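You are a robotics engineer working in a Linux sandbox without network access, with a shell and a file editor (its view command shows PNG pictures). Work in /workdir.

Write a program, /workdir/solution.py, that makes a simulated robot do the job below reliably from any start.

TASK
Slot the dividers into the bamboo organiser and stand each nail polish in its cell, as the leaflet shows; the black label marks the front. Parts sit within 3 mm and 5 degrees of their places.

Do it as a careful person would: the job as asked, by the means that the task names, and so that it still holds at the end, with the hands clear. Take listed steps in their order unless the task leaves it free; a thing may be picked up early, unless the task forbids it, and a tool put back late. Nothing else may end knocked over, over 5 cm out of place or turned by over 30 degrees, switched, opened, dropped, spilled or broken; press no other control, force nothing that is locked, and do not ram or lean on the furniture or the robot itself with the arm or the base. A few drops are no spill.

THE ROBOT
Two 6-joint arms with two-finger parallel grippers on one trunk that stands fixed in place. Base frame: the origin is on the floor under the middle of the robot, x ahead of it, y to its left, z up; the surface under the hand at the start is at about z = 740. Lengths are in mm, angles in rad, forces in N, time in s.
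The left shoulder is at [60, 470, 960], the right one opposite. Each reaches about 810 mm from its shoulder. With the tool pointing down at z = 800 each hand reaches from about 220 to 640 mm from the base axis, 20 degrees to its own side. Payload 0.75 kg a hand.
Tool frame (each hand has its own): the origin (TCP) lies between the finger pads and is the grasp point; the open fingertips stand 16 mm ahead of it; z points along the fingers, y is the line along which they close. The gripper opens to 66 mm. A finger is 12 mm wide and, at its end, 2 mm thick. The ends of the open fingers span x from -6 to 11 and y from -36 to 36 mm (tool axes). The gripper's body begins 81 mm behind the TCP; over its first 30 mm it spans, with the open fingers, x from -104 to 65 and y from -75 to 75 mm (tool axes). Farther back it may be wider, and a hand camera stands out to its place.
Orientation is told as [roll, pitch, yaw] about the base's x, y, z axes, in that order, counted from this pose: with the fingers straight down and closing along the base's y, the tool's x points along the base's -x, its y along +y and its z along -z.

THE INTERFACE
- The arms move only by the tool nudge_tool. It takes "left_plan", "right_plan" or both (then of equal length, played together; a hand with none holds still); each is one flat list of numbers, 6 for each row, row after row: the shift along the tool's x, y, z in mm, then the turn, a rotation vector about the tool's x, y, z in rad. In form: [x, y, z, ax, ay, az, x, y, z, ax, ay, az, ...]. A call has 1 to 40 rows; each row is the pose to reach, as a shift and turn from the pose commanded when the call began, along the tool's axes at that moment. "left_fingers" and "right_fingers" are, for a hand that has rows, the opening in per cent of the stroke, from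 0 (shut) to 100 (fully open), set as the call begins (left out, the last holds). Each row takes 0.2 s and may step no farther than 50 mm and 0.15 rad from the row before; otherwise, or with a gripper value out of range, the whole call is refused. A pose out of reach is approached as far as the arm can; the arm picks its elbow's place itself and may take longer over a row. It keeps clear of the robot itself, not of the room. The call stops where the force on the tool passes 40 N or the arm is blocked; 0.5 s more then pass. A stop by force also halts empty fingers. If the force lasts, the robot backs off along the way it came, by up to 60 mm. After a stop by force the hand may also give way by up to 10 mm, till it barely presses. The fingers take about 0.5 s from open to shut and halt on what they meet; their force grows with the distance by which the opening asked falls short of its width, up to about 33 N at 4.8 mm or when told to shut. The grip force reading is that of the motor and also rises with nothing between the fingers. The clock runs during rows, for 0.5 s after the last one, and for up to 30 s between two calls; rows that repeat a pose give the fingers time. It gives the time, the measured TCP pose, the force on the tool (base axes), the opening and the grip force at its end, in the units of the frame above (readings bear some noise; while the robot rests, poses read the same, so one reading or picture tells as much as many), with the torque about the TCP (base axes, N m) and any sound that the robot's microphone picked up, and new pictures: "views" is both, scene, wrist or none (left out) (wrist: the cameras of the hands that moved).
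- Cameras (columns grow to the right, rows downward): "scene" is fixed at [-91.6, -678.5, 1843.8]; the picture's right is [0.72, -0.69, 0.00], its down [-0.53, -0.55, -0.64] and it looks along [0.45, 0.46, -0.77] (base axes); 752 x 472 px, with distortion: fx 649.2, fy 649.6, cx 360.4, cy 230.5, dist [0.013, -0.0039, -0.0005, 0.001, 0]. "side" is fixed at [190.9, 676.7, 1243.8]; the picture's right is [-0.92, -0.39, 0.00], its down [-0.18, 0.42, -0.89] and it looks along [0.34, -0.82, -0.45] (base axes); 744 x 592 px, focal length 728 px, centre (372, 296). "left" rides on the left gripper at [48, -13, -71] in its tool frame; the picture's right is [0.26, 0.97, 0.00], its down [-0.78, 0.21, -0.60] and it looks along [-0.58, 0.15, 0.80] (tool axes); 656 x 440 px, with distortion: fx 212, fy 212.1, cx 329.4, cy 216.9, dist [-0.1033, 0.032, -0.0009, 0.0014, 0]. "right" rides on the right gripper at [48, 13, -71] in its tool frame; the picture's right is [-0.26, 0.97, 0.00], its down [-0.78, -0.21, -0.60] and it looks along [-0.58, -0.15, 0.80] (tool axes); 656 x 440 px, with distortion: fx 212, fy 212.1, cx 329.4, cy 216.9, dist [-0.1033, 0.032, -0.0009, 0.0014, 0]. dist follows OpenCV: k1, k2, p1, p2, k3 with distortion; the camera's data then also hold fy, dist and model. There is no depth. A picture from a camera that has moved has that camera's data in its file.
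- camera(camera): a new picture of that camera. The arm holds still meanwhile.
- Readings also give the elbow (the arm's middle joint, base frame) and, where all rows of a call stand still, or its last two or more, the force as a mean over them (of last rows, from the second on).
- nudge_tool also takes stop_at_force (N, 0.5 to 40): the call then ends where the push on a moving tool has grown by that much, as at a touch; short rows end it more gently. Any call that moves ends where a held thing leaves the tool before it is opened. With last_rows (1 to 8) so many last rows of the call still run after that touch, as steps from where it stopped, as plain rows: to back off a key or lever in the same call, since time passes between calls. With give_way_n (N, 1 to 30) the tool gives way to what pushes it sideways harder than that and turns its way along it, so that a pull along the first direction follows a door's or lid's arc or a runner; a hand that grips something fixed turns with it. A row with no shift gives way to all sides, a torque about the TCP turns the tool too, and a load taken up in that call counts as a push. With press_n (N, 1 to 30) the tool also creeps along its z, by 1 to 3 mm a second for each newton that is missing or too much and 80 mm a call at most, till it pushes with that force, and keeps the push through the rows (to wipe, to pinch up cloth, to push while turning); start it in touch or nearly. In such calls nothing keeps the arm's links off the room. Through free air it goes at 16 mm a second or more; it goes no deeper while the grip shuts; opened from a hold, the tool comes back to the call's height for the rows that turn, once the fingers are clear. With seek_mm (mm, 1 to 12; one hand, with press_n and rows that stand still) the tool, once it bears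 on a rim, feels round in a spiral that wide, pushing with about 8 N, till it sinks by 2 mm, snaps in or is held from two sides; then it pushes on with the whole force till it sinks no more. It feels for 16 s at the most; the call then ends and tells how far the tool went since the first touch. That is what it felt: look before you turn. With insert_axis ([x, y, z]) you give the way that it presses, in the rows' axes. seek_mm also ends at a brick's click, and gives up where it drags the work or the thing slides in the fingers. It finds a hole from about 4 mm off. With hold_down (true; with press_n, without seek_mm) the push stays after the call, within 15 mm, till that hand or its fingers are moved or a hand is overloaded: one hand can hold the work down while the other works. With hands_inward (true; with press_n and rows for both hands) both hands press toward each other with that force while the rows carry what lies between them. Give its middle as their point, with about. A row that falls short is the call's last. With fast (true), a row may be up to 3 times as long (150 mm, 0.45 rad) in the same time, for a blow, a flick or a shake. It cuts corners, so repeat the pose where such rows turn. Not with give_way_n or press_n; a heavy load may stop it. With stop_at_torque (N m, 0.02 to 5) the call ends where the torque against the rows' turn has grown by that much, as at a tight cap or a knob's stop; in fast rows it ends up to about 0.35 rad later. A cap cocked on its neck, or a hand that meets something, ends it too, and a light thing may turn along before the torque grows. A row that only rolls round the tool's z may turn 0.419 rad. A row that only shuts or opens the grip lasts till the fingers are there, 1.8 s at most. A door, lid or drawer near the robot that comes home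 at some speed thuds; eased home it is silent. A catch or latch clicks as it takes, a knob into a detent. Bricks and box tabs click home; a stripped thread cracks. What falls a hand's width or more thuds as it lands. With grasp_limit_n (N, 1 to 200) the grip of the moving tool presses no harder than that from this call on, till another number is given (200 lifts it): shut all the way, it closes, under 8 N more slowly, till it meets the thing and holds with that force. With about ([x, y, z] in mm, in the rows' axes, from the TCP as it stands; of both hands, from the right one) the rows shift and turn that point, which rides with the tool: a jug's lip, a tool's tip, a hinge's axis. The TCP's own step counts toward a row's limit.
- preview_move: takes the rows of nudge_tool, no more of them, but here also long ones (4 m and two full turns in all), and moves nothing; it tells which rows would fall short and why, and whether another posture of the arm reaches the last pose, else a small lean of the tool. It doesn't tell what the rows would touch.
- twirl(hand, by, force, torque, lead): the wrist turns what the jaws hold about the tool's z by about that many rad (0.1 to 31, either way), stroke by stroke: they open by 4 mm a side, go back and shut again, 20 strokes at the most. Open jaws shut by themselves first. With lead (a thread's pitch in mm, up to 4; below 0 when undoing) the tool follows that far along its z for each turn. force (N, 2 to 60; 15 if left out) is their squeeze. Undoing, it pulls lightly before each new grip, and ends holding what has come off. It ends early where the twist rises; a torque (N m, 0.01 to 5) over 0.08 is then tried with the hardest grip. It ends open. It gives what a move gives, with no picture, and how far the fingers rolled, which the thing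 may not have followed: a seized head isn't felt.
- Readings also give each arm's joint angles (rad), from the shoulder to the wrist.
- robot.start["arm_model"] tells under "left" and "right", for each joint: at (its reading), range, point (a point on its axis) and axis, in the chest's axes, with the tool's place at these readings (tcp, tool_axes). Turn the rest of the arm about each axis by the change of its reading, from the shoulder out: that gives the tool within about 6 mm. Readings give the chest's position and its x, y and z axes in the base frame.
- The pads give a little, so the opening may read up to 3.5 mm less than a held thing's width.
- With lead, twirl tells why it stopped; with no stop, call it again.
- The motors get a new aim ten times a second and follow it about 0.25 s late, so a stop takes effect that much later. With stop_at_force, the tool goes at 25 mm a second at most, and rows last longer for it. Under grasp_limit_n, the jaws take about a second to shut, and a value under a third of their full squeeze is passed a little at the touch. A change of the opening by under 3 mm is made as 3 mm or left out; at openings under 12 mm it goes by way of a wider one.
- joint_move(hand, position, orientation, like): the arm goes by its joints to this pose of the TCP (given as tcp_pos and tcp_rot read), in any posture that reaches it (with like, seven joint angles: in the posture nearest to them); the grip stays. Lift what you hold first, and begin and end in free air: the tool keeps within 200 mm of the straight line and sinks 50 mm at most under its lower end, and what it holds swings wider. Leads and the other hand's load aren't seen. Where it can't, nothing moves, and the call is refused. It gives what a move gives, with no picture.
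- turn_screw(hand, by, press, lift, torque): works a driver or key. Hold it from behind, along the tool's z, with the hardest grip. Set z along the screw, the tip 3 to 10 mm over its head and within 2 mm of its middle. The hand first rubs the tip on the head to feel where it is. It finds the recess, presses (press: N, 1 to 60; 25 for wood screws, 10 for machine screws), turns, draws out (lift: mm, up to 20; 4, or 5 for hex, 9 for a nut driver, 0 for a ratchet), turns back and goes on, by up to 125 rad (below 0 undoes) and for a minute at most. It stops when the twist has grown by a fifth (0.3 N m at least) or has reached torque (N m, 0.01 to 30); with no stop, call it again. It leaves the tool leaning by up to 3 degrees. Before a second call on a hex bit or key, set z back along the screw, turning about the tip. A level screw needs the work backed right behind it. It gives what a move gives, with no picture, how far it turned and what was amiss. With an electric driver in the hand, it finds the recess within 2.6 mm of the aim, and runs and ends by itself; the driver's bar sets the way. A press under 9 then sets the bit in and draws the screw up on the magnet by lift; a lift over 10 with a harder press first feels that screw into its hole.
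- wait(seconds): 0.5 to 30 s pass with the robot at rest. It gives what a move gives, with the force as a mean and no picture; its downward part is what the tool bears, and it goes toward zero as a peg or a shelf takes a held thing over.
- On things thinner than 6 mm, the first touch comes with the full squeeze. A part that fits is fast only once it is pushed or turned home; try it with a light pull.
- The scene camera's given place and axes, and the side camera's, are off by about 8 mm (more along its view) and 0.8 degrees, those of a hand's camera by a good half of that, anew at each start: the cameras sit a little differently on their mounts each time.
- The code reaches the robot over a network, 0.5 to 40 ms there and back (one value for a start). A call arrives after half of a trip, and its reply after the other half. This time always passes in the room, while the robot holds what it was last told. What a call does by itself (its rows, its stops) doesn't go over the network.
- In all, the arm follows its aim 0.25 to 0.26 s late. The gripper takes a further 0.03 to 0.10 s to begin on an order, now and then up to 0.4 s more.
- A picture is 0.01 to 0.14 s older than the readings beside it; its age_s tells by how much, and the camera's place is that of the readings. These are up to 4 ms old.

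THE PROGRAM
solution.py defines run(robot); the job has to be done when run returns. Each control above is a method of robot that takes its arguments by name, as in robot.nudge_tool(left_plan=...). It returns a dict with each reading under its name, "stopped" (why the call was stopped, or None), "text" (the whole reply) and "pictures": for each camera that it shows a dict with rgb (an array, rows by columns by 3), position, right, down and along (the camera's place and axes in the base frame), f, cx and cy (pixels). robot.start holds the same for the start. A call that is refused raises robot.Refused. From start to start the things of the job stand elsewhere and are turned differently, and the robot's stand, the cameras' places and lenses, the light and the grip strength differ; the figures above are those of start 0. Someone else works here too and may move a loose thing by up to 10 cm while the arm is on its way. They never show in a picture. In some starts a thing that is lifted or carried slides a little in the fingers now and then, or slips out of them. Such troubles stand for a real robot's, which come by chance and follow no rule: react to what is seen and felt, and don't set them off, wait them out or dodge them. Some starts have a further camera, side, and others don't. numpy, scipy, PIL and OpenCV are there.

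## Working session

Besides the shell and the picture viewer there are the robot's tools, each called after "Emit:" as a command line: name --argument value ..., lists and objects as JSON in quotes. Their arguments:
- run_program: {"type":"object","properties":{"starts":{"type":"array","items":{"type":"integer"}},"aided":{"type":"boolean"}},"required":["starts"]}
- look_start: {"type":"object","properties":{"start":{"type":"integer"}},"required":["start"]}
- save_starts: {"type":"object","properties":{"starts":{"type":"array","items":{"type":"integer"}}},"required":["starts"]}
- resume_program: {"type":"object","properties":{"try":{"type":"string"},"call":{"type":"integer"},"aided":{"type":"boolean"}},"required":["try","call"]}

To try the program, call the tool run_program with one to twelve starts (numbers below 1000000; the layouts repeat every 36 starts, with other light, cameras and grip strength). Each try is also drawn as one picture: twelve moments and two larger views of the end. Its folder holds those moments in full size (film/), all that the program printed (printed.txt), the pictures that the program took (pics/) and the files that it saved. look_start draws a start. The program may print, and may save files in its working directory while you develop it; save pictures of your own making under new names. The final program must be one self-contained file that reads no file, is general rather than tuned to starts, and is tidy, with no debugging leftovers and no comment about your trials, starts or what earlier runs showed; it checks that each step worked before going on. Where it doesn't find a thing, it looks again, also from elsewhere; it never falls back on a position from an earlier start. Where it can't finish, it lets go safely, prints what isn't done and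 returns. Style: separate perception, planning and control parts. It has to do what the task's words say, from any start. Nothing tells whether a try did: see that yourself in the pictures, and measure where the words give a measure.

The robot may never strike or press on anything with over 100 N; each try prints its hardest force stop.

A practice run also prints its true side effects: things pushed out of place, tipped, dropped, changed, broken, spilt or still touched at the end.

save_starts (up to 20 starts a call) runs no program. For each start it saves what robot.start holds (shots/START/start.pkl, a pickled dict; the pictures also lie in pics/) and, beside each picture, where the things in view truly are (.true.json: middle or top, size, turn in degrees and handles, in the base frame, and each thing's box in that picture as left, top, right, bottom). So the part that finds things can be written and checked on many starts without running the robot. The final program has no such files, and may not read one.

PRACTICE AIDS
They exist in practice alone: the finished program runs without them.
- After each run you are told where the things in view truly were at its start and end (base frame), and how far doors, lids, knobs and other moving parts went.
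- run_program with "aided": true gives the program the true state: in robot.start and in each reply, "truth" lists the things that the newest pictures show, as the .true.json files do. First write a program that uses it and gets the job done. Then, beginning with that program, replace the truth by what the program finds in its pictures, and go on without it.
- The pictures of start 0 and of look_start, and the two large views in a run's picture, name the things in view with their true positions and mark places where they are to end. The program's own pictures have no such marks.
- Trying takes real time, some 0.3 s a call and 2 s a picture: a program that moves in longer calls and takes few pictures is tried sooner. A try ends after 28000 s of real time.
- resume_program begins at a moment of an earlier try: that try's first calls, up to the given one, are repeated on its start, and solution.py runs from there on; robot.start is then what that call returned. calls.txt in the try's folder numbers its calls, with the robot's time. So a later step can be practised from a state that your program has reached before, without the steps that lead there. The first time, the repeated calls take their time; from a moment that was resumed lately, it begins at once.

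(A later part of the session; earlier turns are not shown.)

View /workdir/runs/016_start4/film.png

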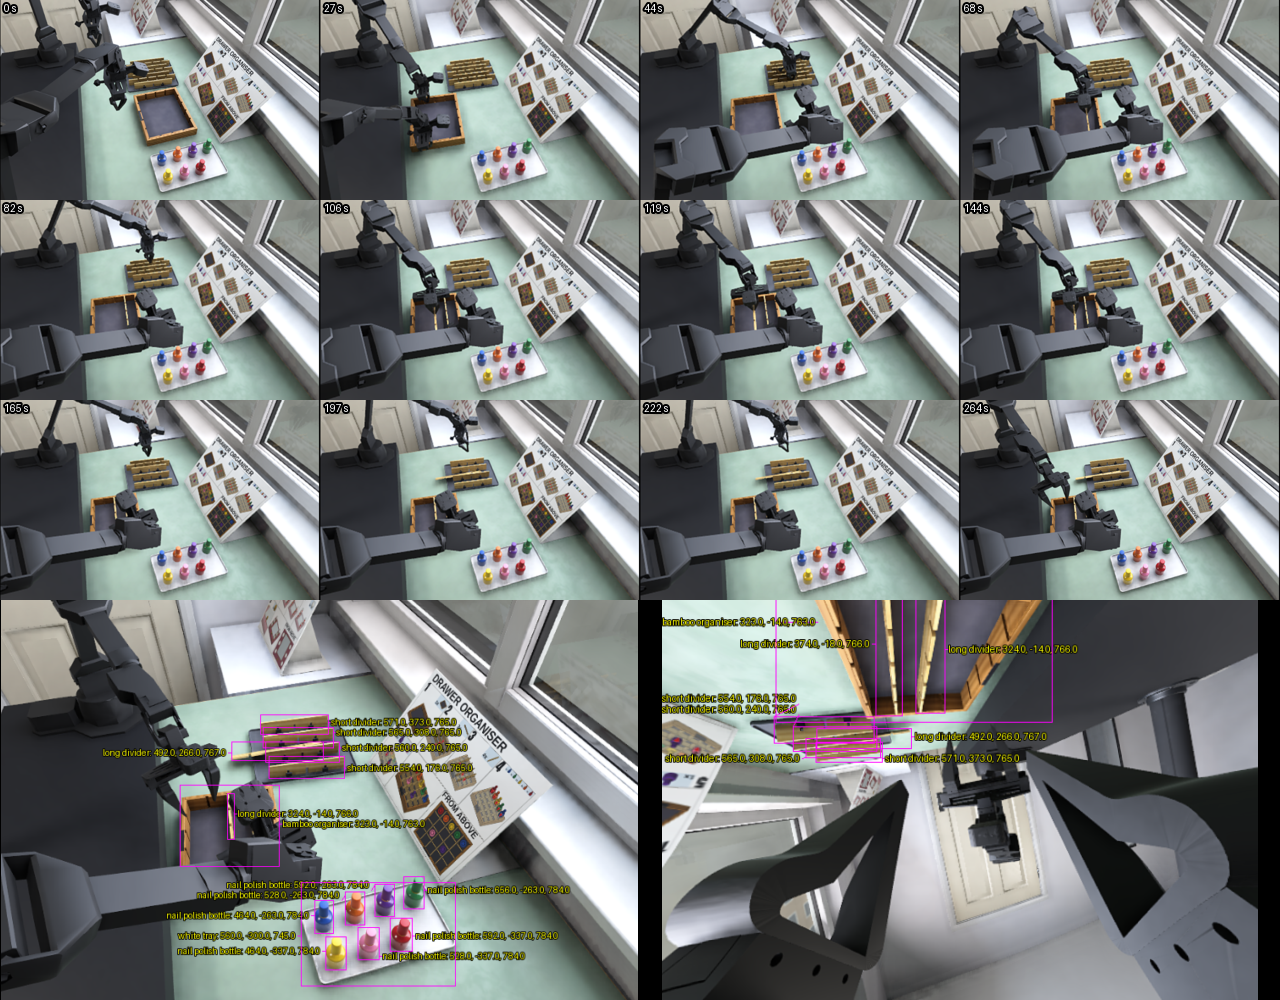

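```bash
cd /workdir && wc -l src/* dev/hooks.py && cat src/10_geometry.py src/20_models.py
```

```text
  158 src/10_geometry.py
  201 src/20_models.py
  260 src/30_vision.py
  103 src/40_estimate.py
  186 src/50_scene.py
  203 src/60_planning.py
  187 src/70_control.py
  385 src/80_job.py
   92 dev/hooks.py
 1775 total
import itertools

import cv2
import numpy as np
from scipy.spatial.transform import Rotation

# --------------------------------------------------------------------------------------------------
# Geometry: poses are 4 x 4 matrices, twists are [shift, rotation vector], lengths are in mm.
# --------------------------------------------------------------------------------------------------

X, Y, Z = np.eye(3)
DOWNWARD = np.diag([-1.0, 1.0, -1.0])


def unit(vectors):
    vectors = np.asarray(vectors, float)
    return vectors / np.maximum(np.linalg.norm(vectors, axis=-1, keepdims=True), 1e-9)


def wrap(angle):
    return (angle + np.pi) % (2 * np.pi) - np.pi


def skew(v):
    return np.array([[0, -v[2], v[1]], [v[2], 0, -v[0]], [-v[1], v[0], 0.0]])


def turn(axis, angle):
    k = skew(axis)
    return np.eye(3) + np.sin(angle) * k + (1 - np.cos(angle)) * k @ k


def pose(position=(0, 0, 0), rotation=None):
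    result = np.eye(4)
    result[:3, 3] = position
    if rotation is not None:
        result[:3, :3] = rotation
    return result


def flat_pose(x, y, z, yaw):
    return pose((x, y, z), turn(Z, yaw))


def yaw_of(place):
    return np.arctan2(place[1, 0], place[0, 0])


def inverse(place):
    return pose(-place[:3, :3].T @ place[:3, 3], place[:3, :3].T)


def apply(place, points):
    return np.asarray(points, float) @ place[:3, :3].T + place[:3, 3]


def shifted(place, shift):
    return pose(place[:3, 3] + shift, place[:3, :3])


def twist_pose(twist):
    return pose(twist[:3], turn(unit(twist[3:]), np.linalg.norm(twist[3:])))


def pose_twist(place):
    return np.r_[place[:3, 3], Rotation.from_matrix(place[:3, :3]).as_rotvec()]


def gap(start, end):
    """The shift and the turn from one pose to another, along the axes of their common frame."""
    return np.r_[end[:3, 3] - start[:3, 3], Rotation.from_matrix(end[:3, :3] @ start[:3, :3].T).as_rotvec()]


def blend(start, end, part):
    step = gap(start, end) * part
    return pose(start[:3, 3] + step[:3], twist_pose(step)[:3, :3] @ start[:3, :3])


def turn_about(point, axis, angle):
    rotation = turn(axis, angle)
    return pose(point - rotation @ point, rotation)


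def adjoint(place):
    rotation = place[:3, :3]
    return np.block([[rotation, skew(place[:3, 3]) @ rotation], [np.zeros((3, 3)), rotation]])


def spread(shift, degrees):
    """The covariance of a twist with these standard deviations."""
    return np.diag(np.r_[np.broadcast_to(shift, 3), np.radians(np.broadcast_to(degrees, 3))] ** 2)


def tool_pose(position, yaw, tilt=0.0):
    """The tool pointing down, its tip swung by tilt toward the heading yaw."""
    return pose(position, turn(Z, yaw) @ DOWNWARD @ turn(Y, -tilt))


class Chain:
    """The kinematics of one arm."""

    JOINTS = [0, 1, 3, 4, 5, 6]
    LEVER = np.r_[1, 1, 1, 200, 200, 200]
    MARGIN = np.array([0.1, 0.1, 0.3, 0.1, 0.06, 0.1])

    def __init__(self, model, chest):
        self.zero = np.array(model["at"])[self.JOINTS]
        self.low, self.high = np.array(model["range"])[self.JOINTS].T
        self.points = apply(chest, np.array(model["point"])[self.JOINTS])
        self.axes = unit(np.array(model["axis"])[self.JOINTS] @ chest[:3, :3].T)
        self.home = chest @ pose(model["tcp"], Rotation.from_matrix(np.array(model["tool_axes"]).T).as_matrix())
        self.shoulder = self.points[1]
        self.wrist = apply(inverse(self.home), self.points[4])

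    def forward(self, angles):
        """The tool's pose, and the joints' twists in the base frame as columns."""
        place, twists = np.eye(4), np.zeros((6, 6))
        for i, (axis, point, angle) in enumerate(zip(self.axes, self.points, angles - self.zero)):
            twists[3:, i] = place[:3, :3] @ axis
            twists[:3, i] = skew(apply(place, point)) @ twists[3:, i]
            place = place @ turn_about(point, axis, angle)
        return place @ self.home, twists

    def refine(self, angles, position):
        """Coarse joint readings, changed as little as brings the tool to a finely read position."""
        place, twists = self.forward(angles)
        return angles + np.linalg.pinv((adjoint(pose(-place[:3, 3])) @ twists)[:3]) @ (position - place[:3, 3])

    def solve(self, goal, angles):
        """The joint angles near the given ones that reach the goal, or None."""
        angles = np.array(angles, float)
        for _ in range(40):
            place, twists = self.forward(angles)
            error = gap(place, goal) * self.LEVER
            if np.abs(error).max() < 0.01:
                inside = (angles > self.low + self.MARGIN).all() and (angles < self.high - self.MARGIN).all()
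                return angles if inside else None
            jacobian = adjoint(pose(-place[:3, 3])) @ twists * self.LEVER[:, None]
            step = np.linalg.solve(jacobian.T @ jacobian + np.eye(6), jacobian.T @ error)
            angles += step * min(1.0, 0.35 / np.abs(step).max())
        return None

    def posture(self, goal):
        """Elbow-up joint angles for the goal, or None."""
        offset = apply(goal, self.wrist) - self.shoulder
        zero_heading = np.arctan2(*np.cross(self.axes[1], Z)[1::-1])
        for flip in (0, np.pi):
            waist = wrap(self.zero[0] + (np.arctan2(offset[1], offset[0]) - zero_heading + flip) * self.axes[0][2])
            seed = np.array([waist, 0.0, 1.3, 0.0, 1.3, 0.0])
            place = self.forward(seed)[0]
            if (place[:3, 3] - self.shoulder)[:2] @ offset[:2] > 0:
                seed[5] = yaw_of(inverse(place) @ goal)
                return self.solve(goal, seed)
        return None

    def stretch(self, goal):
        """The distance from the shoulder to the wrist with the tool at the goal."""
        return np.linalg.norm(apply(goal, self.wrist) - self.shoulder)
# --------------------------------------------------------------------------------------------------
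# Models: the parts, the hand and the leaflet's plan.
# The organiser's frame lies on the table under its middle, with x from the label to the back.
# A divider's frame is the middle of its top edge, with x along it. A bottle's is its foot.
# --------------------------------------------------------------------------------------------------

TABLE, TRAY_FLOOR = 740.0, 5.0
ORGANISER_HALF = np.array([111.5, 137.0])
WALL, RIB, RIM, FLOOR, PITCH = 8.0, 4.0, 46.0, 6.0, 51.0
DIVIDER_HALF = {"long": 128.5, "short": 103.0}
DIVIDER_HEIGHT, DIVIDER_THICKNESS, NOTCH, NOTCH_MOUTH = 40.0, 5.0, 5.7, 8.0
RACK_KINDS, RACK_PITCH, RACK_HALF = ["short", "long"] * 3 + ["short"], 33.0, np.array([140.0, 120.0])
BODY_RADIUS, SHOULDER, CAP_RADIUS, COLLAR, BOTTLE_HEIGHT = 17.6, 32.0, 9.0, 44.0, 76.0
FULL_OPENING = 66.0

# The leaflet: long dividers first, then the short ones, then the bottles.
SLOTS = ([("long", flat_pose(x * PITCH, 0, RIM, -np.pi / 2)) for x in (1, 0, -1)]
         + [("short", flat_pose(0, y * PITCH, RIM, 0)) for y in (1.5, 0.5, -0.5, -1.5)])
CELLS = {colour: pose((x * PITCH, y * PITCH, FLOOR)) for colour, x, y in (
    ("red", 1.5, 2), ("orange", 1.5, 1), ("yellow", 1.5, 0), ("green", 1.5, -1), ("blue", 1.5, -2),
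    ("pink", -0.5, 1), ("purple", -0.5, -1))}

# Hue, its tolerance (degrees) and the least saturation.
TINTS = {"red": (357, 11, 0.55), "orange": (22, 10, 0.55), "yellow": (54, 12, 0.5), "green": (138, 25, 0.38),
         "blue": (219, 16, 0.48), "purple": (272, 22, 0.4), "pink": (324, 22, 0.17), "bamboo": (38, 22, 0.22)}

# Kinds of edge: of a lit top face, against what lies behind, of wood on the lining, of a finger, of a bottle.
TOP, OUTLINE, BORDER, DARK, PAINT = range(5)


class Shape:
    """Boxes that hide what lies behind them, and points on the edges that a picture shows."""

    def __init__(self):
        self.boxes, self.rows = np.zeros((0, 2, 3)), np.zeros((0, 13))

    def box(self, corner, opposite):
        self.boxes = np.concatenate([self.boxes, np.sort([corner, opposite], axis=0)[None]])

    def edge(self, start, end, face, outward, kind):
        """Points 1 mm apart on the edge where a face with this normal ends toward outward."""
        start, end = np.array(start, float), np.array(end, float)
        count = max(1, int(np.linalg.norm(end - start) - 1))
        along = unit(end - start)
        points = (start + end) / 2 + along * (np.arange(count) - (count - 1) / 2)[:, None]
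        self.rows = np.vstack([self.rows, np.c_[points, np.tile(np.r_[along, face, outward, kind], (count, 1))]])

    def edges(self, eye):
        """The rows of the edge points that are turned toward the eye."""
        to_eye, kind = unit(eye - self.rows[:, :3]), self.rows[:, 12]
        facing, outer_facing = (to_eye * self.rows[:, 6:9]).sum(1), (to_eye * self.rows[:, 9:12]).sum(1)
        return self.rows[(facing > 0.03) & ((kind != OUTLINE) | (outer_facing < 0.02)) | (kind == DARK)]

    def hides(self, eye, points):
        ray = points - eye
        ray[np.abs(ray) < 1e-9] = 1e-9
        crossings = (self.boxes[None] - eye) / ray[:, None, None, :]
        enter, leave = crossings.min(2).max(2), crossings.max(2).min(2)
        return ((enter < leave) & (enter < 1) & (leave > 0)).any(1)

    def covers(self, eye, points):
        """Like hides, for points of the shape's own edges."""
        return self.hides(eye, points)


class BottleShape(Shape):
    """A solid of revolution, whose outline depends on where it is seen from."""

    def __init__(self, colour):
        super().__init__()
        self.colour = colour
        for radius, low, high in ((BODY_RADIUS, 0, SHOULDER + 4), (CAP_RADIUS, SHOULDER, BOTTLE_HEIGHT)):
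            for x, y in ((1.0, 0.45), (0.8, 0.8), (0.45, 1.0)):
                self.box((-radius * x, -radius * y, low), (radius * x, radius * y, high))

    def edges(self, eye):
        outline = Shape()
        bearing, distance = np.arctan2(eye[1], eye[0]), np.hypot(eye[0], eye[1])
        for radius, low, high in ((BODY_RADIUS, 2, SHOULDER), (CAP_RADIUS, COLLAR + 2, BOTTLE_HEIGHT - 1)):
            for side in (-1, 1) if distance > radius + 2 else ():
                outward = turn(Z, bearing + side * np.arccos(radius / distance)) @ X
                outline.edge(outward * radius + Z * low, outward * radius + Z * high, np.zeros(3), outward, PAINT)
        rings = [outline.rows]
        for radius, height in ((BODY_RADIUS - 0.5, 0.5), (BODY_RADIUS - 0.3, SHOULDER), (CAP_RADIUS - 0.4, BOTTLE_HEIGHT)):
            angles = np.arange(0, 2 * np.pi, 1 / radius)
            outward = np.c_[np.cos(angles), np.sin(angles), 0 * angles]
            points = outward * radius + Z * height
            to_eye = unit(eye - points)
            near = (to_eye * outward).sum(1) > 0
            keep = near if height < SHOULDER else ~near
            if height == SHOULDER:
                keep &= (to_eye * unit(outward + 0.85 * Z)).sum(1) > 0
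            rings.append(np.c_[points, np.cross(Z, outward), 0 * points, outward, 0 * angles + PAINT][keep])
        return np.vstack(rings)

    def covers(self, eye, points):
        ray = eye[:2] - points[:, :2]
        part = np.clip(-(points[:, :2] * ray).sum(1) / np.maximum((ray * ray).sum(1), 1e-9), 0, 1)
        nearest = points + part[:, None] * (eye - points)
        behind_cap = (np.hypot(*nearest[:, :2].T) < CAP_RADIUS + 1) & (nearest[:, 2] < BOTTLE_HEIGHT + CAP_RADIUS)
        return behind_cap & (points[:, 2] < COLLAR)


def between_slots(half, centres, width):
    ends = [-half] + [centre + side * width / 2 for centre in centres for side in (-1, 1)] + [half]
    return list(zip(ends[::2], ends[1::2]))


def grid_lines(count):
    return (np.arange(count) - (count - 1) / 2) * PITCH


def organiser_shape():
    shape = Shape()
    for axis, side in itertools.product((0, 1), (-1, 1)):
        out, along = np.eye(3)[axis] * side, np.eye(3)[1 - axis]
        span = along * ORGANISER_HALF[1 - axis]
        outer, groove, inner = (out * (ORGANISER_HALF[axis] - depth) for depth in (0, WALL, WALL + RIB))
        shape.box(outer - span, groove + span + Z * RIM)
        shape.edge(outer - span + Z * RIM, outer + span + Z * RIM, Z, out, TOP)
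        shape.edge(outer - span + Z * 2, outer + span + Z * 2, out, -Z, OUTLINE)
        ribs = between_slots(ORGANISER_HALF[1 - axis] - WALL - RIB, grid_lines(4 - axis), NOTCH_MOUTH)
        for i, (start, end) in enumerate(np.array(ribs)[..., None] * along):
            shape.box(inner + start, groove + end + Z * RIM)
            shape.edge(inner + start + Z * RIM, inner + end + Z * RIM, Z, -out, TOP)
            shape.edge(inner + start + Z * FLOOR, inner + end + Z * FLOOR, -out, -Z, BORDER)
            if i > 0:
                shape.edge(inner + start + Z * RIM, groove + start + Z * RIM, Z, -along, TOP)
            if i < len(ribs) - 1:
                shape.edge(inner + end + Z * RIM, groove + end + Z * RIM, Z, along, TOP)
    return shape


def divider_shape(kind):
    """Long dividers are notched from above, short ones from below."""
    shape = Shape()
    half, y, height = DIVIDER_HALF[kind], DIVIDER_THICKNESS / 2, DIVIDER_HEIGHT
    upper, lower = (grid_lines(4), []) if kind == "long" else ([], grid_lines(3))
    for notches, top in ((upper, 0), (lower, -height / 2)):
        for start, end in between_slots(half, notches, NOTCH):
            shape.box((start, -y, top - height / 2), (end, y, top))
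    for side in (-1, 1):
        for start, end in between_slots(half, upper, NOTCH_MOUTH):
            shape.edge((start, side * y, 0), (end, side * y, 0), Z, side * Y, TOP)
            x = end if side > 0 else start
            shape.edge((x, -y, 0), (x, y, 0), Z, side * X, TOP)
        for start, end in between_slots(half, lower, NOTCH_MOUTH):
            shape.edge((start, side * y, -height), (end, side * y, -height), side * Y, -Z, OUTLINE)
        for way in (-1, 1):
            corner = (way * half, side * y, 2 - height), (way * half, side * y, 0)
            shape.edge(*corner, side * Y, way * X, OUTLINE)
            shape.edge(*corner, way * X, side * Y, OUTLINE)
    return shape


def joined(parts):
    """One shape from (shape, pose) pairs that are turned by about whole right angles."""
    whole = Shape()
    for shape, place in parts:
        rows = shape.rows.copy()
        rows[:, :12] = (rows[:, :12].reshape(-1, 3) @ place[:3, :3].T).reshape(-1, 12)
        rows[:, :3] += place[:3, 3]
        whole.rows = np.vstack([whole.rows, rows])
        for corners in shape.boxes:
            whole.box(*apply(place, corners))
    return whole


# One finger in the tool frame, y counted from its inner face: two convex hulls; its outline and its cut-out.
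FINGER_HULLS = [np.array(corners, float) for corners in (
    [(8.4, 0, 15.6), (-1.4, 0, 15.5), (8.4, 2.3, 14.8), (20, 27, -42), (22, 3, -42), (-26, 7, -53), (-22, 22, -53)],
    [(31, 3, -51), (31, 26, -51), (24, 26, -42), (32, 28, -59), (28, 28, -67), (-26, 6, -53), (-26, 6, -68),
     (22, 3, -70), (22, 30, -70)])]
FINGER_OUTLINE = [((8.58, 2.25, 14.66), (17.18, 20.85, -28.17), Y), ((-0.59, -0.26, 15.62), (-23.66, 6.15, -47.47), -X),
                  ((8.45, -0.04, 14.72), (-1.32, -0.25, 14.35), Z), ((0.98, 2.21, -6.82), (-16.34, 7.01, -54.76), -X),
                  ((-15.72, 7.22, -56.8), (-4.31, 7.31, -56.81), -Z), ((3.05, 2.32, -6.76), (6.0, 3.88, -22.09), X)]


def finger_shape(opening):
    shape = Shape()
    for side, (start, end, outward) in itertools.product((-1, 1), FINGER_OUTLINE):
        start, end = ((np.array(point) + Y * opening / 2) * (1, side, 1) for point in (start, end))
        shape.edge(start, end, np.zeros(3), outward * (1, side, 1), DARK)
    return shape


def hand_shape(opening):
    """Generous boxes round the fingers, the gripper's body, its camera and the wrist."""
    shape = Shape()
    for side, (back, front, thickness, high, low) in itertools.product((-1, 1), (
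            (-7, 14, 9, -6, 18), (-16, 21, 17, -32, -6), (-26, 34, 32, -81, -32))):
        shape.box((back, side * (opening / 2 - 1), high), (front, side * (opening / 2 + thickness), low))
    shape.box((-42, -77, -125), (42, 77, -78))
    shape.box((30, -28, -105), (70, 28, -66))
    shape.box((-122, -28, -160), (-30, 28, -92))
    shape.box((-45, -45, -260), (45, 45, -120))
    return shape


ORGANISER = organiser_shape()
DIVIDERS = {kind: divider_shape(kind) for kind in DIVIDER_HALF}
```

```bash
cd /workdir && cat src/30_vision.py src/40_estimate.py
```

```text
# --------------------------------------------------------------------------------------------------
# Perception, part 1: finding shapes in one picture and fitting them to its edges.
# --------------------------------------------------------------------------------------------------

class View:
    """A picture with its lens, and the part of it that the fingers leave free."""

    def __init__(self, picture, camera):
        self.camera = camera
        self.rgb = picture["rgb"].astype(np.float32)
        self.focal = np.array([picture["f"], picture.get("fy", picture["f"])])
        self.centre = np.array([picture["cx"], picture["cy"]])
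        self.distortion = np.array(picture.get("dist", np.zeros(5)), float)
        self.free = np.zeros(self.rgb.shape[:2], np.uint8)
        self.free[3:-3, 3:-3] = 1

    def project(self, points):
        depth = np.maximum(points[..., 2], 1e-3)
        x, y = np.clip(points[..., 0] / depth, -20, 20), np.clip(points[..., 1] / depth, -20, 20)
        k1, k2, p1, p2, k3 = self.distortion
        r2 = x * x + y * y
        near = np.minimum(r2, 6.0)
        gain = 1 + near * (k1 + near * (k2 + near * k3))
        return np.stack([x * gain + 2 * p1 * x * y + p2 * (r2 + 2 * x * x),
                         y * gain + p1 * (r2 + 2 * y * y) + 2 * p2 * x * y], -1) * self.focal + self.centre

    def sample(self, pixels, image=None):
        pixels = pixels.astype(np.float32)
        return cv2.remap(self.rgb if image is None else image, pixels[..., 0], pixels[..., 1], cv2.INTER_LINEAR,
                         borderMode=cv2.BORDER_REPLICATE)

    def is_free(self, pixels):
        height, width = self.free.shape
        return self.free[np.clip(np.round(pixels[..., 1]), 0, height - 1).astype(int),
                         np.clip(np.round(pixels[..., 0]), 0, width - 1).astype(int)] > 0

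    def mask_fingers(self, tool, opening, margin=6):
        mask = np.zeros_like(self.free)
        mix = np.linspace(0, 1, 7)[:, None, None, None]
        for side, hull in itertools.product((-1, 1), FINGER_HULLS):
            corners = apply(tool, (hull + Y * opening / 2) * (1, side, 1))
            points = (corners[:, None] * mix + corners[None] * (1 - mix)).reshape(-1, 3)
            pixels = np.clip(self.project(points[points[:, 2] > 3]), -3000, 3000)
            cv2.fillConvexPoly(mask, cv2.convexHull(pixels.astype(np.int32)), 1)
        self.free[cv2.dilate(mask, np.ones((2 * margin + 1,) * 2, np.uint8)) > 0] = 0


def likeness(rgb, tint):
    """How well the colours of an image match a named tint, from 0 to 1."""
    hue, tolerance, least = TINTS[tint]
    hsv = cv2.cvtColor(rgb.astype(np.float32) / 255, cv2.COLOR_RGB2HSV)
    off = np.degrees(wrap(np.radians(hsv[..., 0] - hue))) / tolerance
    return (np.exp(-off ** 4) * np.clip((hsv[..., 1] - least) / 0.12 + 0.8, 0, 1)
            * np.clip(hsv[..., 2] / 0.06 - 1.5, 0, 1)).astype(np.float32)


class EdgeScan:
    """The visible edge points of a shape at a pose, and what the picture shows across each of them."""

    STEP = 0.5

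    def __init__(self, view, shape, place, others, reach, spacing=3.0):
        eye = inverse(place)[:3, 3]
        rows, tangent = self._visible(view, shape, place, others, spacing)
        self.count = len(rows)
        if not self.count:
            return
        points = apply(place, rows[:, :3])
        self.pixels = view.project(points)
        normal = tangent[:, ::-1] * (1, -1)
        inward = view.project(apply(place, rows[:, :3] - 0.2 * rows[:, 9:12])) - self.pixels
        normal *= np.where((normal * inward).sum(1) < 0, -1, 1)[:, None]
        slope = np.stack([((view.project(points + 0.01 * a) - self.pixels) * normal).sum(1) * 100 for a in (X, Y, Z)], 1)
        self.jacobian = np.hstack([slope, np.cross(points, slope)])
        steps = int(reach / self.STEP) + 1
        self.offsets = np.arange(-steps, steps + 1) * self.STEP
        line = self.pixels[:, None] + normal[:, None] * (np.arange(-steps - 2, steps + 3) * self.STEP)[None, :, None]
        colour = sum(view.sample(line + tangent[:, None] * along) for along in (-1.2, 0, 1.2)) / 3
        if isinstance(shape, BottleShape):
            contrast = self._paint_contrast(colour, shape.colour)
        else:
            contrast = self._wood_contrast(colour, rows[:, 12:], (unit(eye - rows[:, :3]) * rows[:, 9:12]).sum(1) > 0.05)
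        usable = view.is_free(line[:, 2:-2])
        self.response = np.where(usable, contrast ** 2 / (contrast ** 2 + 0.15 ** 2), 0.3)
        change = colour[:, 3:-1] - colour[:, 1:-3] + 0.5 * (colour[:, 4:] - colour[:, :-4])
        self.sharpness = np.linalg.norm(change, axis=2) * (contrast > 0.05) * usable

    @staticmethod
    def _visible(view, shape, place, others, spacing):
        eye = inverse(place)[:3, 3]
        rows = shape.edges(eye)
        points = apply(place, rows[:, :3])
        pixels = view.project(points)
        keep = (points[:, 2] > 8) & view.is_free(pixels)
        rows, pixels = rows[keep], pixels[keep]
        tangent = view.project(apply(place, rows[:, :3] + 0.2 * rows[:, 3:6])) - pixels
        keep = np.diff(np.cumsum(np.linalg.norm(tangent, axis=1) * 5 / spacing).astype(int), prepend=-1) > 0
        rows, tangent = rows[keep], unit(tangent[keep])
        lifted = rows[:, :3] + 0.3 * rows[:, 6:9] + 0.3 * rows[:, 9:12] * (rows[:, 12:] != BORDER)
        keep = ~shape.covers(eye, lifted)
        for other, other_place in others:
            relative = inverse(other_place) @ place
            keep[keep] = ~other.hides(apply(relative, eye), apply(relative, lifted[keep]))
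        return rows[keep], tangent[keep]

    @staticmethod
    def _wood_contrast(colour, kind, wood_beyond):
        """Top faces are lighter than what adjoins them, wood is warmer than all else, fingers are darker."""
        light = np.log(colour[..., :2].mean(2) + 20)
        warmth = np.log((colour[..., 0] + 20) / (colour[..., 2] + 20))
        lighter, warmer = light[:, 4:] - light[:, :-4], warmth[:, 4:] - warmth[:, :-4]
        lighter = np.maximum(lighter * ((kind == TOP) * 1.0 - (kind == DARK)), 0)
        warmer = np.maximum(warmer, 0) * np.where((kind == TOP) & wood_beyond[:, None] | (kind == DARK), 0, 1.3)
        return np.hypot(lighter, warmer)

    @staticmethod
    def _paint_contrast(colour, tint):
        """Any change of colour counts, the more so where it leads inward to the bottle's own hue."""
        logs = np.log(colour + 20)
        step = logs[:, 4:] - logs[:, :-4]
        hue = np.cos(np.radians(TINTS[tint][0] - np.array([0, 120, 240]))) * np.sqrt(2 / 3)
        return 0.7 * np.linalg.norm(step - 0.5 * step.mean(2, keepdims=True), axis=2) + 1.6 * np.maximum(step @ hue, 0)

    def peaks(self):
        """The offset of the best edge on each line, and its strength."""
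        s = self.sharpness
        is_peak = (s[:, 1:-1] >= s[:, :-2]) & (s[:, 1:-1] > s[:, 2:]) & (s[:, :-2] > 0) & (s[:, 2:] > 0)
        nearness = np.exp(-0.5 * (self.offsets[1:-1] / self.offsets[-1] * 1.5) ** 2)
        merit = is_peak * self.response[:, 1:-1] * s[:, 1:-1] ** 0.5 * nearness
        row, best = np.arange(self.count), merit.argmax(1) + 1
        before, at, after = s[row, best - 1], s[row, best], s[row, best + 1]
        found = merit[row, best - 1] > 0
        fine = np.where(found, 0.5 * (before - after) / np.minimum(before - 2 * at + after, -1e-6), 0)
        return self.offsets[best] + fine * self.STEP, self.response[row, best] * found


class Fit:
    """A shape's pose in a picture. Its edges ask for a twist from there with matrix @ twist = target."""

    def __init__(self, view, shape, guess, covariance, others):
        self.view, self.shape, self.others = view, shape, others
        self.pose, self.share, self.count, self.in_view = guess, 0.0, 0, 0
        scale = np.r_[1, 1, 1, 150, 150, 150]
        values, vectors = np.linalg.eigh(covariance * np.outer(scale, scale))
        basis = vectors * np.sqrt(np.maximum(values, 1e-6)) / scale[:, None]
        random = np.random.default_rng(0)
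        for part in (1.0, 0.4, 0.15):
            if not self._search(basis * part, random):
                break
        self._refine(basis, np.linalg.solve(basis, pose_twist(self.pose @ inverse(guess))))

    def _search(self, basis, random):
        """Moves to the pose within the prior whose edges respond best; tells whether the prior was wide."""
        probe = EdgeScan(self.view, self.shape, self.pose, self.others, 1, 6.0)
        if probe.count < 4:
            return False
        reach = float(np.clip(2.5 * np.percentile(np.linalg.norm(probe.jacobian @ basis, axis=1), 80), 3, 70))
        scan = EdgeScan(self.view, self.shape, self.pose, self.others, reach, 5.0 if probe.count > 40 else 2.5)
        if scan.count < 4:
            return False
        effect = scan.jacobian @ basis
        middle, rows = len(scan.offsets) // 2, np.arange(scan.count)
        curvature, axes = np.linalg.eigh(effect.T @ effect / scan.count)
        cloud, blur = random.standard_normal((1500, 6)), reach / 7
        while True:
            smooth = cv2.dilate(scan.response.astype(np.float32), np.ones((1, 2 * int(blur) + 1), np.uint8))
            smooth = cv2.GaussianBlur(smooth, (0, 1), max(blur / scan.STEP * 0.7, 0.5))
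            smooth[:, [0, -1]] = 0.1
            for _ in range(2):
                columns = np.clip(np.rint(cloud @ effect.T / scan.STEP).astype(int) + middle, 0, 2 * middle)
                best = cloud[np.argsort(0.003 * (cloud ** 2).sum(1) - smooth[rows, columns].mean(1))[:60]]
                scatter = axes / np.sqrt(np.maximum(curvature, 0) / (0.5 * blur) ** 2 + 6)
                cloud = np.vstack([best, np.repeat(best, 9, 0) + random.standard_normal((540, 6)) @ scatter.T])
            if blur < 1:
                self.pose = twist_pose(basis @ best[0]) @ self.pose
                return reach > 8
            blur *= 0.65

    def _refine(self, basis, moved):
        for reach, tolerance in ((4, 2.0), (3, 1.2), (2, 0.8), (2, 0.6)):
            scan = EdgeScan(self.view, self.shape, self.pose, self.others, reach)
            if scan.count < 8:
                return
            offset, strength = scan.peaks()
            effect, step = scan.jacobian @ basis, np.zeros(6)
            for _ in range(4):
                weight = strength / (1 + ((offset - effect @ step) / tolerance) ** 2) ** 2
                step = np.linalg.solve(effect.T @ (effect * weight[:, None]) + np.eye(6), effect.T @ (weight * offset) - moved)
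            moved = moved + step
            self.pose = twist_pose(basis @ step) @ self.pose
        residual = offset - effect @ step
        self.pixels, self.good = scan.pixels, (strength > 0.3) & (np.abs(residual) < 1.0)
        self.in_view, self.count, self.share = scan.count, int(self.good.sum()), float(self.good.mean())
        self.surprise = float(np.linalg.norm(moved))
        if isinstance(self.shape, BottleShape):
            self.share *= min(1.0, self._fill() / 0.3)
        orthogonal, self.matrix = np.linalg.qr(scan.jacobian * np.sqrt(weight)[:, None])
        self.target = orthogonal.T @ (residual * np.sqrt(weight))

    def _fill(self):
        """How much of what lies just inside a bottle's outline has its colour."""
        axis = self.view.project(apply(self.pose, np.outer([20, 30, 50, 60, 70], Z)))
        nearest = axis[np.linalg.norm(self.pixels[:, None] - axis, axis=2).argmin(1)]
        inside = np.stack([self.pixels + (nearest - self.pixels) * part for part in (0.25, 0.5)])
        return likeness(self.view.sample(inside), self.shape.colour).mean()


def table_grid(height, cell):
    x, y = np.meshgrid(np.arange(150, 860, cell), np.arange(-720, 720, cell), indexing="ij")
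    return np.stack([x, y, np.full(x.shape, height)], -1).astype(float)


def propose_wood(view, camera, shape, height, count=6, cell=5.0):
    """Level poses at this height where the picture's bamboo-coloured patches resemble the shape, best first."""
    grid = table_grid(height + shape.boxes[..., 2].mean() + 8, cell)
    pixels = view.project(apply(inverse(camera), grid))
    wood = np.where(view.is_free(pixels), view.sample(pixels, likeness(view.rgb, "bamboo")), 0.35).astype(np.float32)
    offsets = np.stack(np.meshgrid(*[np.arange(-44, 45) * cell] * 2, indexing="ij"), -1)
    yaws, scores = np.radians(np.arange(-90, 90, 7.5)), []
    for yaw in yaws:
        local = (offsets @ turn(Z, yaw)[:2, :2])[:, :, None]
        outside = np.maximum(np.maximum(shape.boxes[:, 0, :2] - local, local - shape.boxes[:, 1, :2]), 0)
        distance = np.linalg.norm(outside, axis=-1).min(-1)
        on, off = distance < 7, (distance > 28) & (distance < 60)
        scores.append(cv2.filter2D(wood, -1, (on / on.sum() - off / off.sum()).astype(np.float32)))
    scores, found = np.array(scores), []
    for _ in range(count):
        k, i, j = np.unravel_index(scores.argmax(), scores.shape)
        if scores[k, i, j] < 0.15:
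            break
        found.append(flat_pose(*grid[i, j, :2], height, yaws[k]))
        scores[np.arange(k - 2, k + 3) % len(yaws), max(i - 4, 0):i + 5, max(j - 4, 0):j + 5] = -1
    return found


def propose_bottles(view, camera, colours, count=3, cell=4.0):
    """For each colour, poses of a standing bottle whose outline that colour fills, best first."""
    feet = table_grid(TABLE + TRAY_FLOOR, cell)
    toward = unit(camera[:3, 3] - feet)
    across = unit(np.cross(Z, toward))
    upward = np.cross(toward, across)
    top, foot = Z * BOTTLE_HEIGHT + upward * CAP_RADIUS * toward[..., 2:], -upward * BODY_RADIUS * toward[..., 2:]
    inside = [Z * z + across * s for z, s in ((32, -12), (32, 12), (24, 0), (42, 0), (56, 0), (68, 0))]
    inside += [top - upward * 3, top - upward * 7]
    outside = [Z * z + across * s for z, s in ((20, -25), (20, 25), (50, -22), (50, 22), (72, -17), (72, 17))]
    outside += [top + upward * 10, foot - upward * 4, foot - upward * 10]
    pixels = [view.project(apply(inverse(camera), feet + offset)) for offset in inside + outside]
    weights = [1 / len(inside)] * len(inside) + [-1 / len(outside)] * len(outside)
    found = {}
    for colour in colours:
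        image = likeness(view.rgb, colour) * view.free
        scores = sum(weight * view.sample(p, image) for weight, p in zip(weights, pixels))
        scores, found[colour] = cv2.GaussianBlur(scores, (0, 0), 0.8), []
        for _ in range(count):
            i, j = np.unravel_index(scores.argmax(), scores.shape)
            if scores[i, j] < 0.35:
                break
            found[colour].append(pose(feet[i, j]))
            scores[max(i - 5, 0):i + 6, max(j - 5, 0):j + 6] = -1
    return found
# --------------------------------------------------------------------------------------------------
# Perception, part 2: one Kalman filter over the arms' errors, the cameras' mounts and the parts' poses.
# --------------------------------------------------------------------------------------------------

class Frame:
    """A pose within a parent frame, with six error terms: a twist along its own axes."""

    def __init__(self, parent, local, terms):
        self.parent, self.local, self.terms = parent, local, terms

    def effect(self, place):
        return adjoint(place)

    def correct(self, error):
        self.local = self.local @ twist_pose(error)


class ArmFrame(Frame):
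    """The end of an arm, whose six error terms are offsets of the joints' readings."""

    def __init__(self, chain, terms):
        super().__init__(None, np.eye(4), terms)
        self.chain, self.offsets = chain, np.zeros(6)

    def read(self, angles):
        self.angles = angles
        self.local, self.twists = self.chain.forward(angles + self.offsets)

    def effect(self, place):
        return self.twists

    def correct(self, error):
        self.offsets = self.offsets + error
        self.read(self.angles)


class Estimate:
    """A tree of named frames with the joint covariance of their errors."""

    def __init__(self):
        self.frames, self.covariance = {}, np.zeros((0, 0))

    def _terms(self, name, covariance):
        if name in self.frames:
            terms = self.frames[name].terms
        else:
            terms = slice(len(self.covariance), len(self.covariance) + 6)
            self.covariance = np.pad(self.covariance, (0, 6))
        self.covariance[terms], self.covariance[:, terms] = 0, 0
        self.covariance[terms, terms] = covariance
        return terms

    def put(self, name, parent, local, covariance):
        self.frames[name] = Frame(parent, local, self._terms(name, covariance))

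    def put_arm(self, name, chain, covariance):
        self.frames[name] = ArmFrame(chain, self._terms(name, covariance))

    def loosen(self, name, covariance):
        terms = self.frames[name].terms
        self.covariance[terms, terms] += covariance

    def fade(self, name, keep, covariance):
        """Lets a frame's error relax toward zero with this covariance, keeping a part of it."""
        frame = self.frames[name]
        frame.local = twist_pose(pose_twist(frame.local) * keep)
        self.covariance[frame.terms] *= keep
        self.covariance[:, frame.terms] *= keep
        self.loosen(name, covariance * (1 - keep ** 2))

    def _locate(self, name):
        if name is None:
            return np.eye(4), np.zeros((6, len(self.covariance)))
        frame = self.frames[name]
        place, jacobian = self._locate(frame.parent)
        place = place @ frame.local
        jacobian[:, frame.terms] += frame.effect(place)
        return place, jacobian

    def relation(self, name, within):
        """A frame's pose within another, and how the error terms move it there."""
        (place, jacobian), (base, base_jacobian) = self._locate(name), self._locate(within)
        return inverse(base) @ place, adjoint(inverse(base)) @ (jacobian - base_jacobian)

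    def pose(self, name, within=None):
        return self.relation(name, within)[0]

    def predict(self, name, within):
        place, jacobian = self.relation(name, within)
        return place, jacobian @ self.covariance @ jacobian.T

    def learn(self, name, within, fit):
        total = np.zeros(len(self.covariance))
        for _ in range(3):
            place, jacobian = self.relation(name, within)
            effect = fit.matrix @ jacobian
            gain = np.linalg.solve(effect @ self.covariance @ effect.T + np.eye(6), effect @ self.covariance).T
            error = gain @ (fit.target - fit.matrix @ pose_twist(place @ inverse(fit.pose)) + effect @ total)
            for frame in self.frames.values():
                frame.correct((error - total)[frame.terms])
            total = error
        self.covariance -= gain @ effect @ self.covariance
        self.covariance = (self.covariance + self.covariance.T) / 2
```

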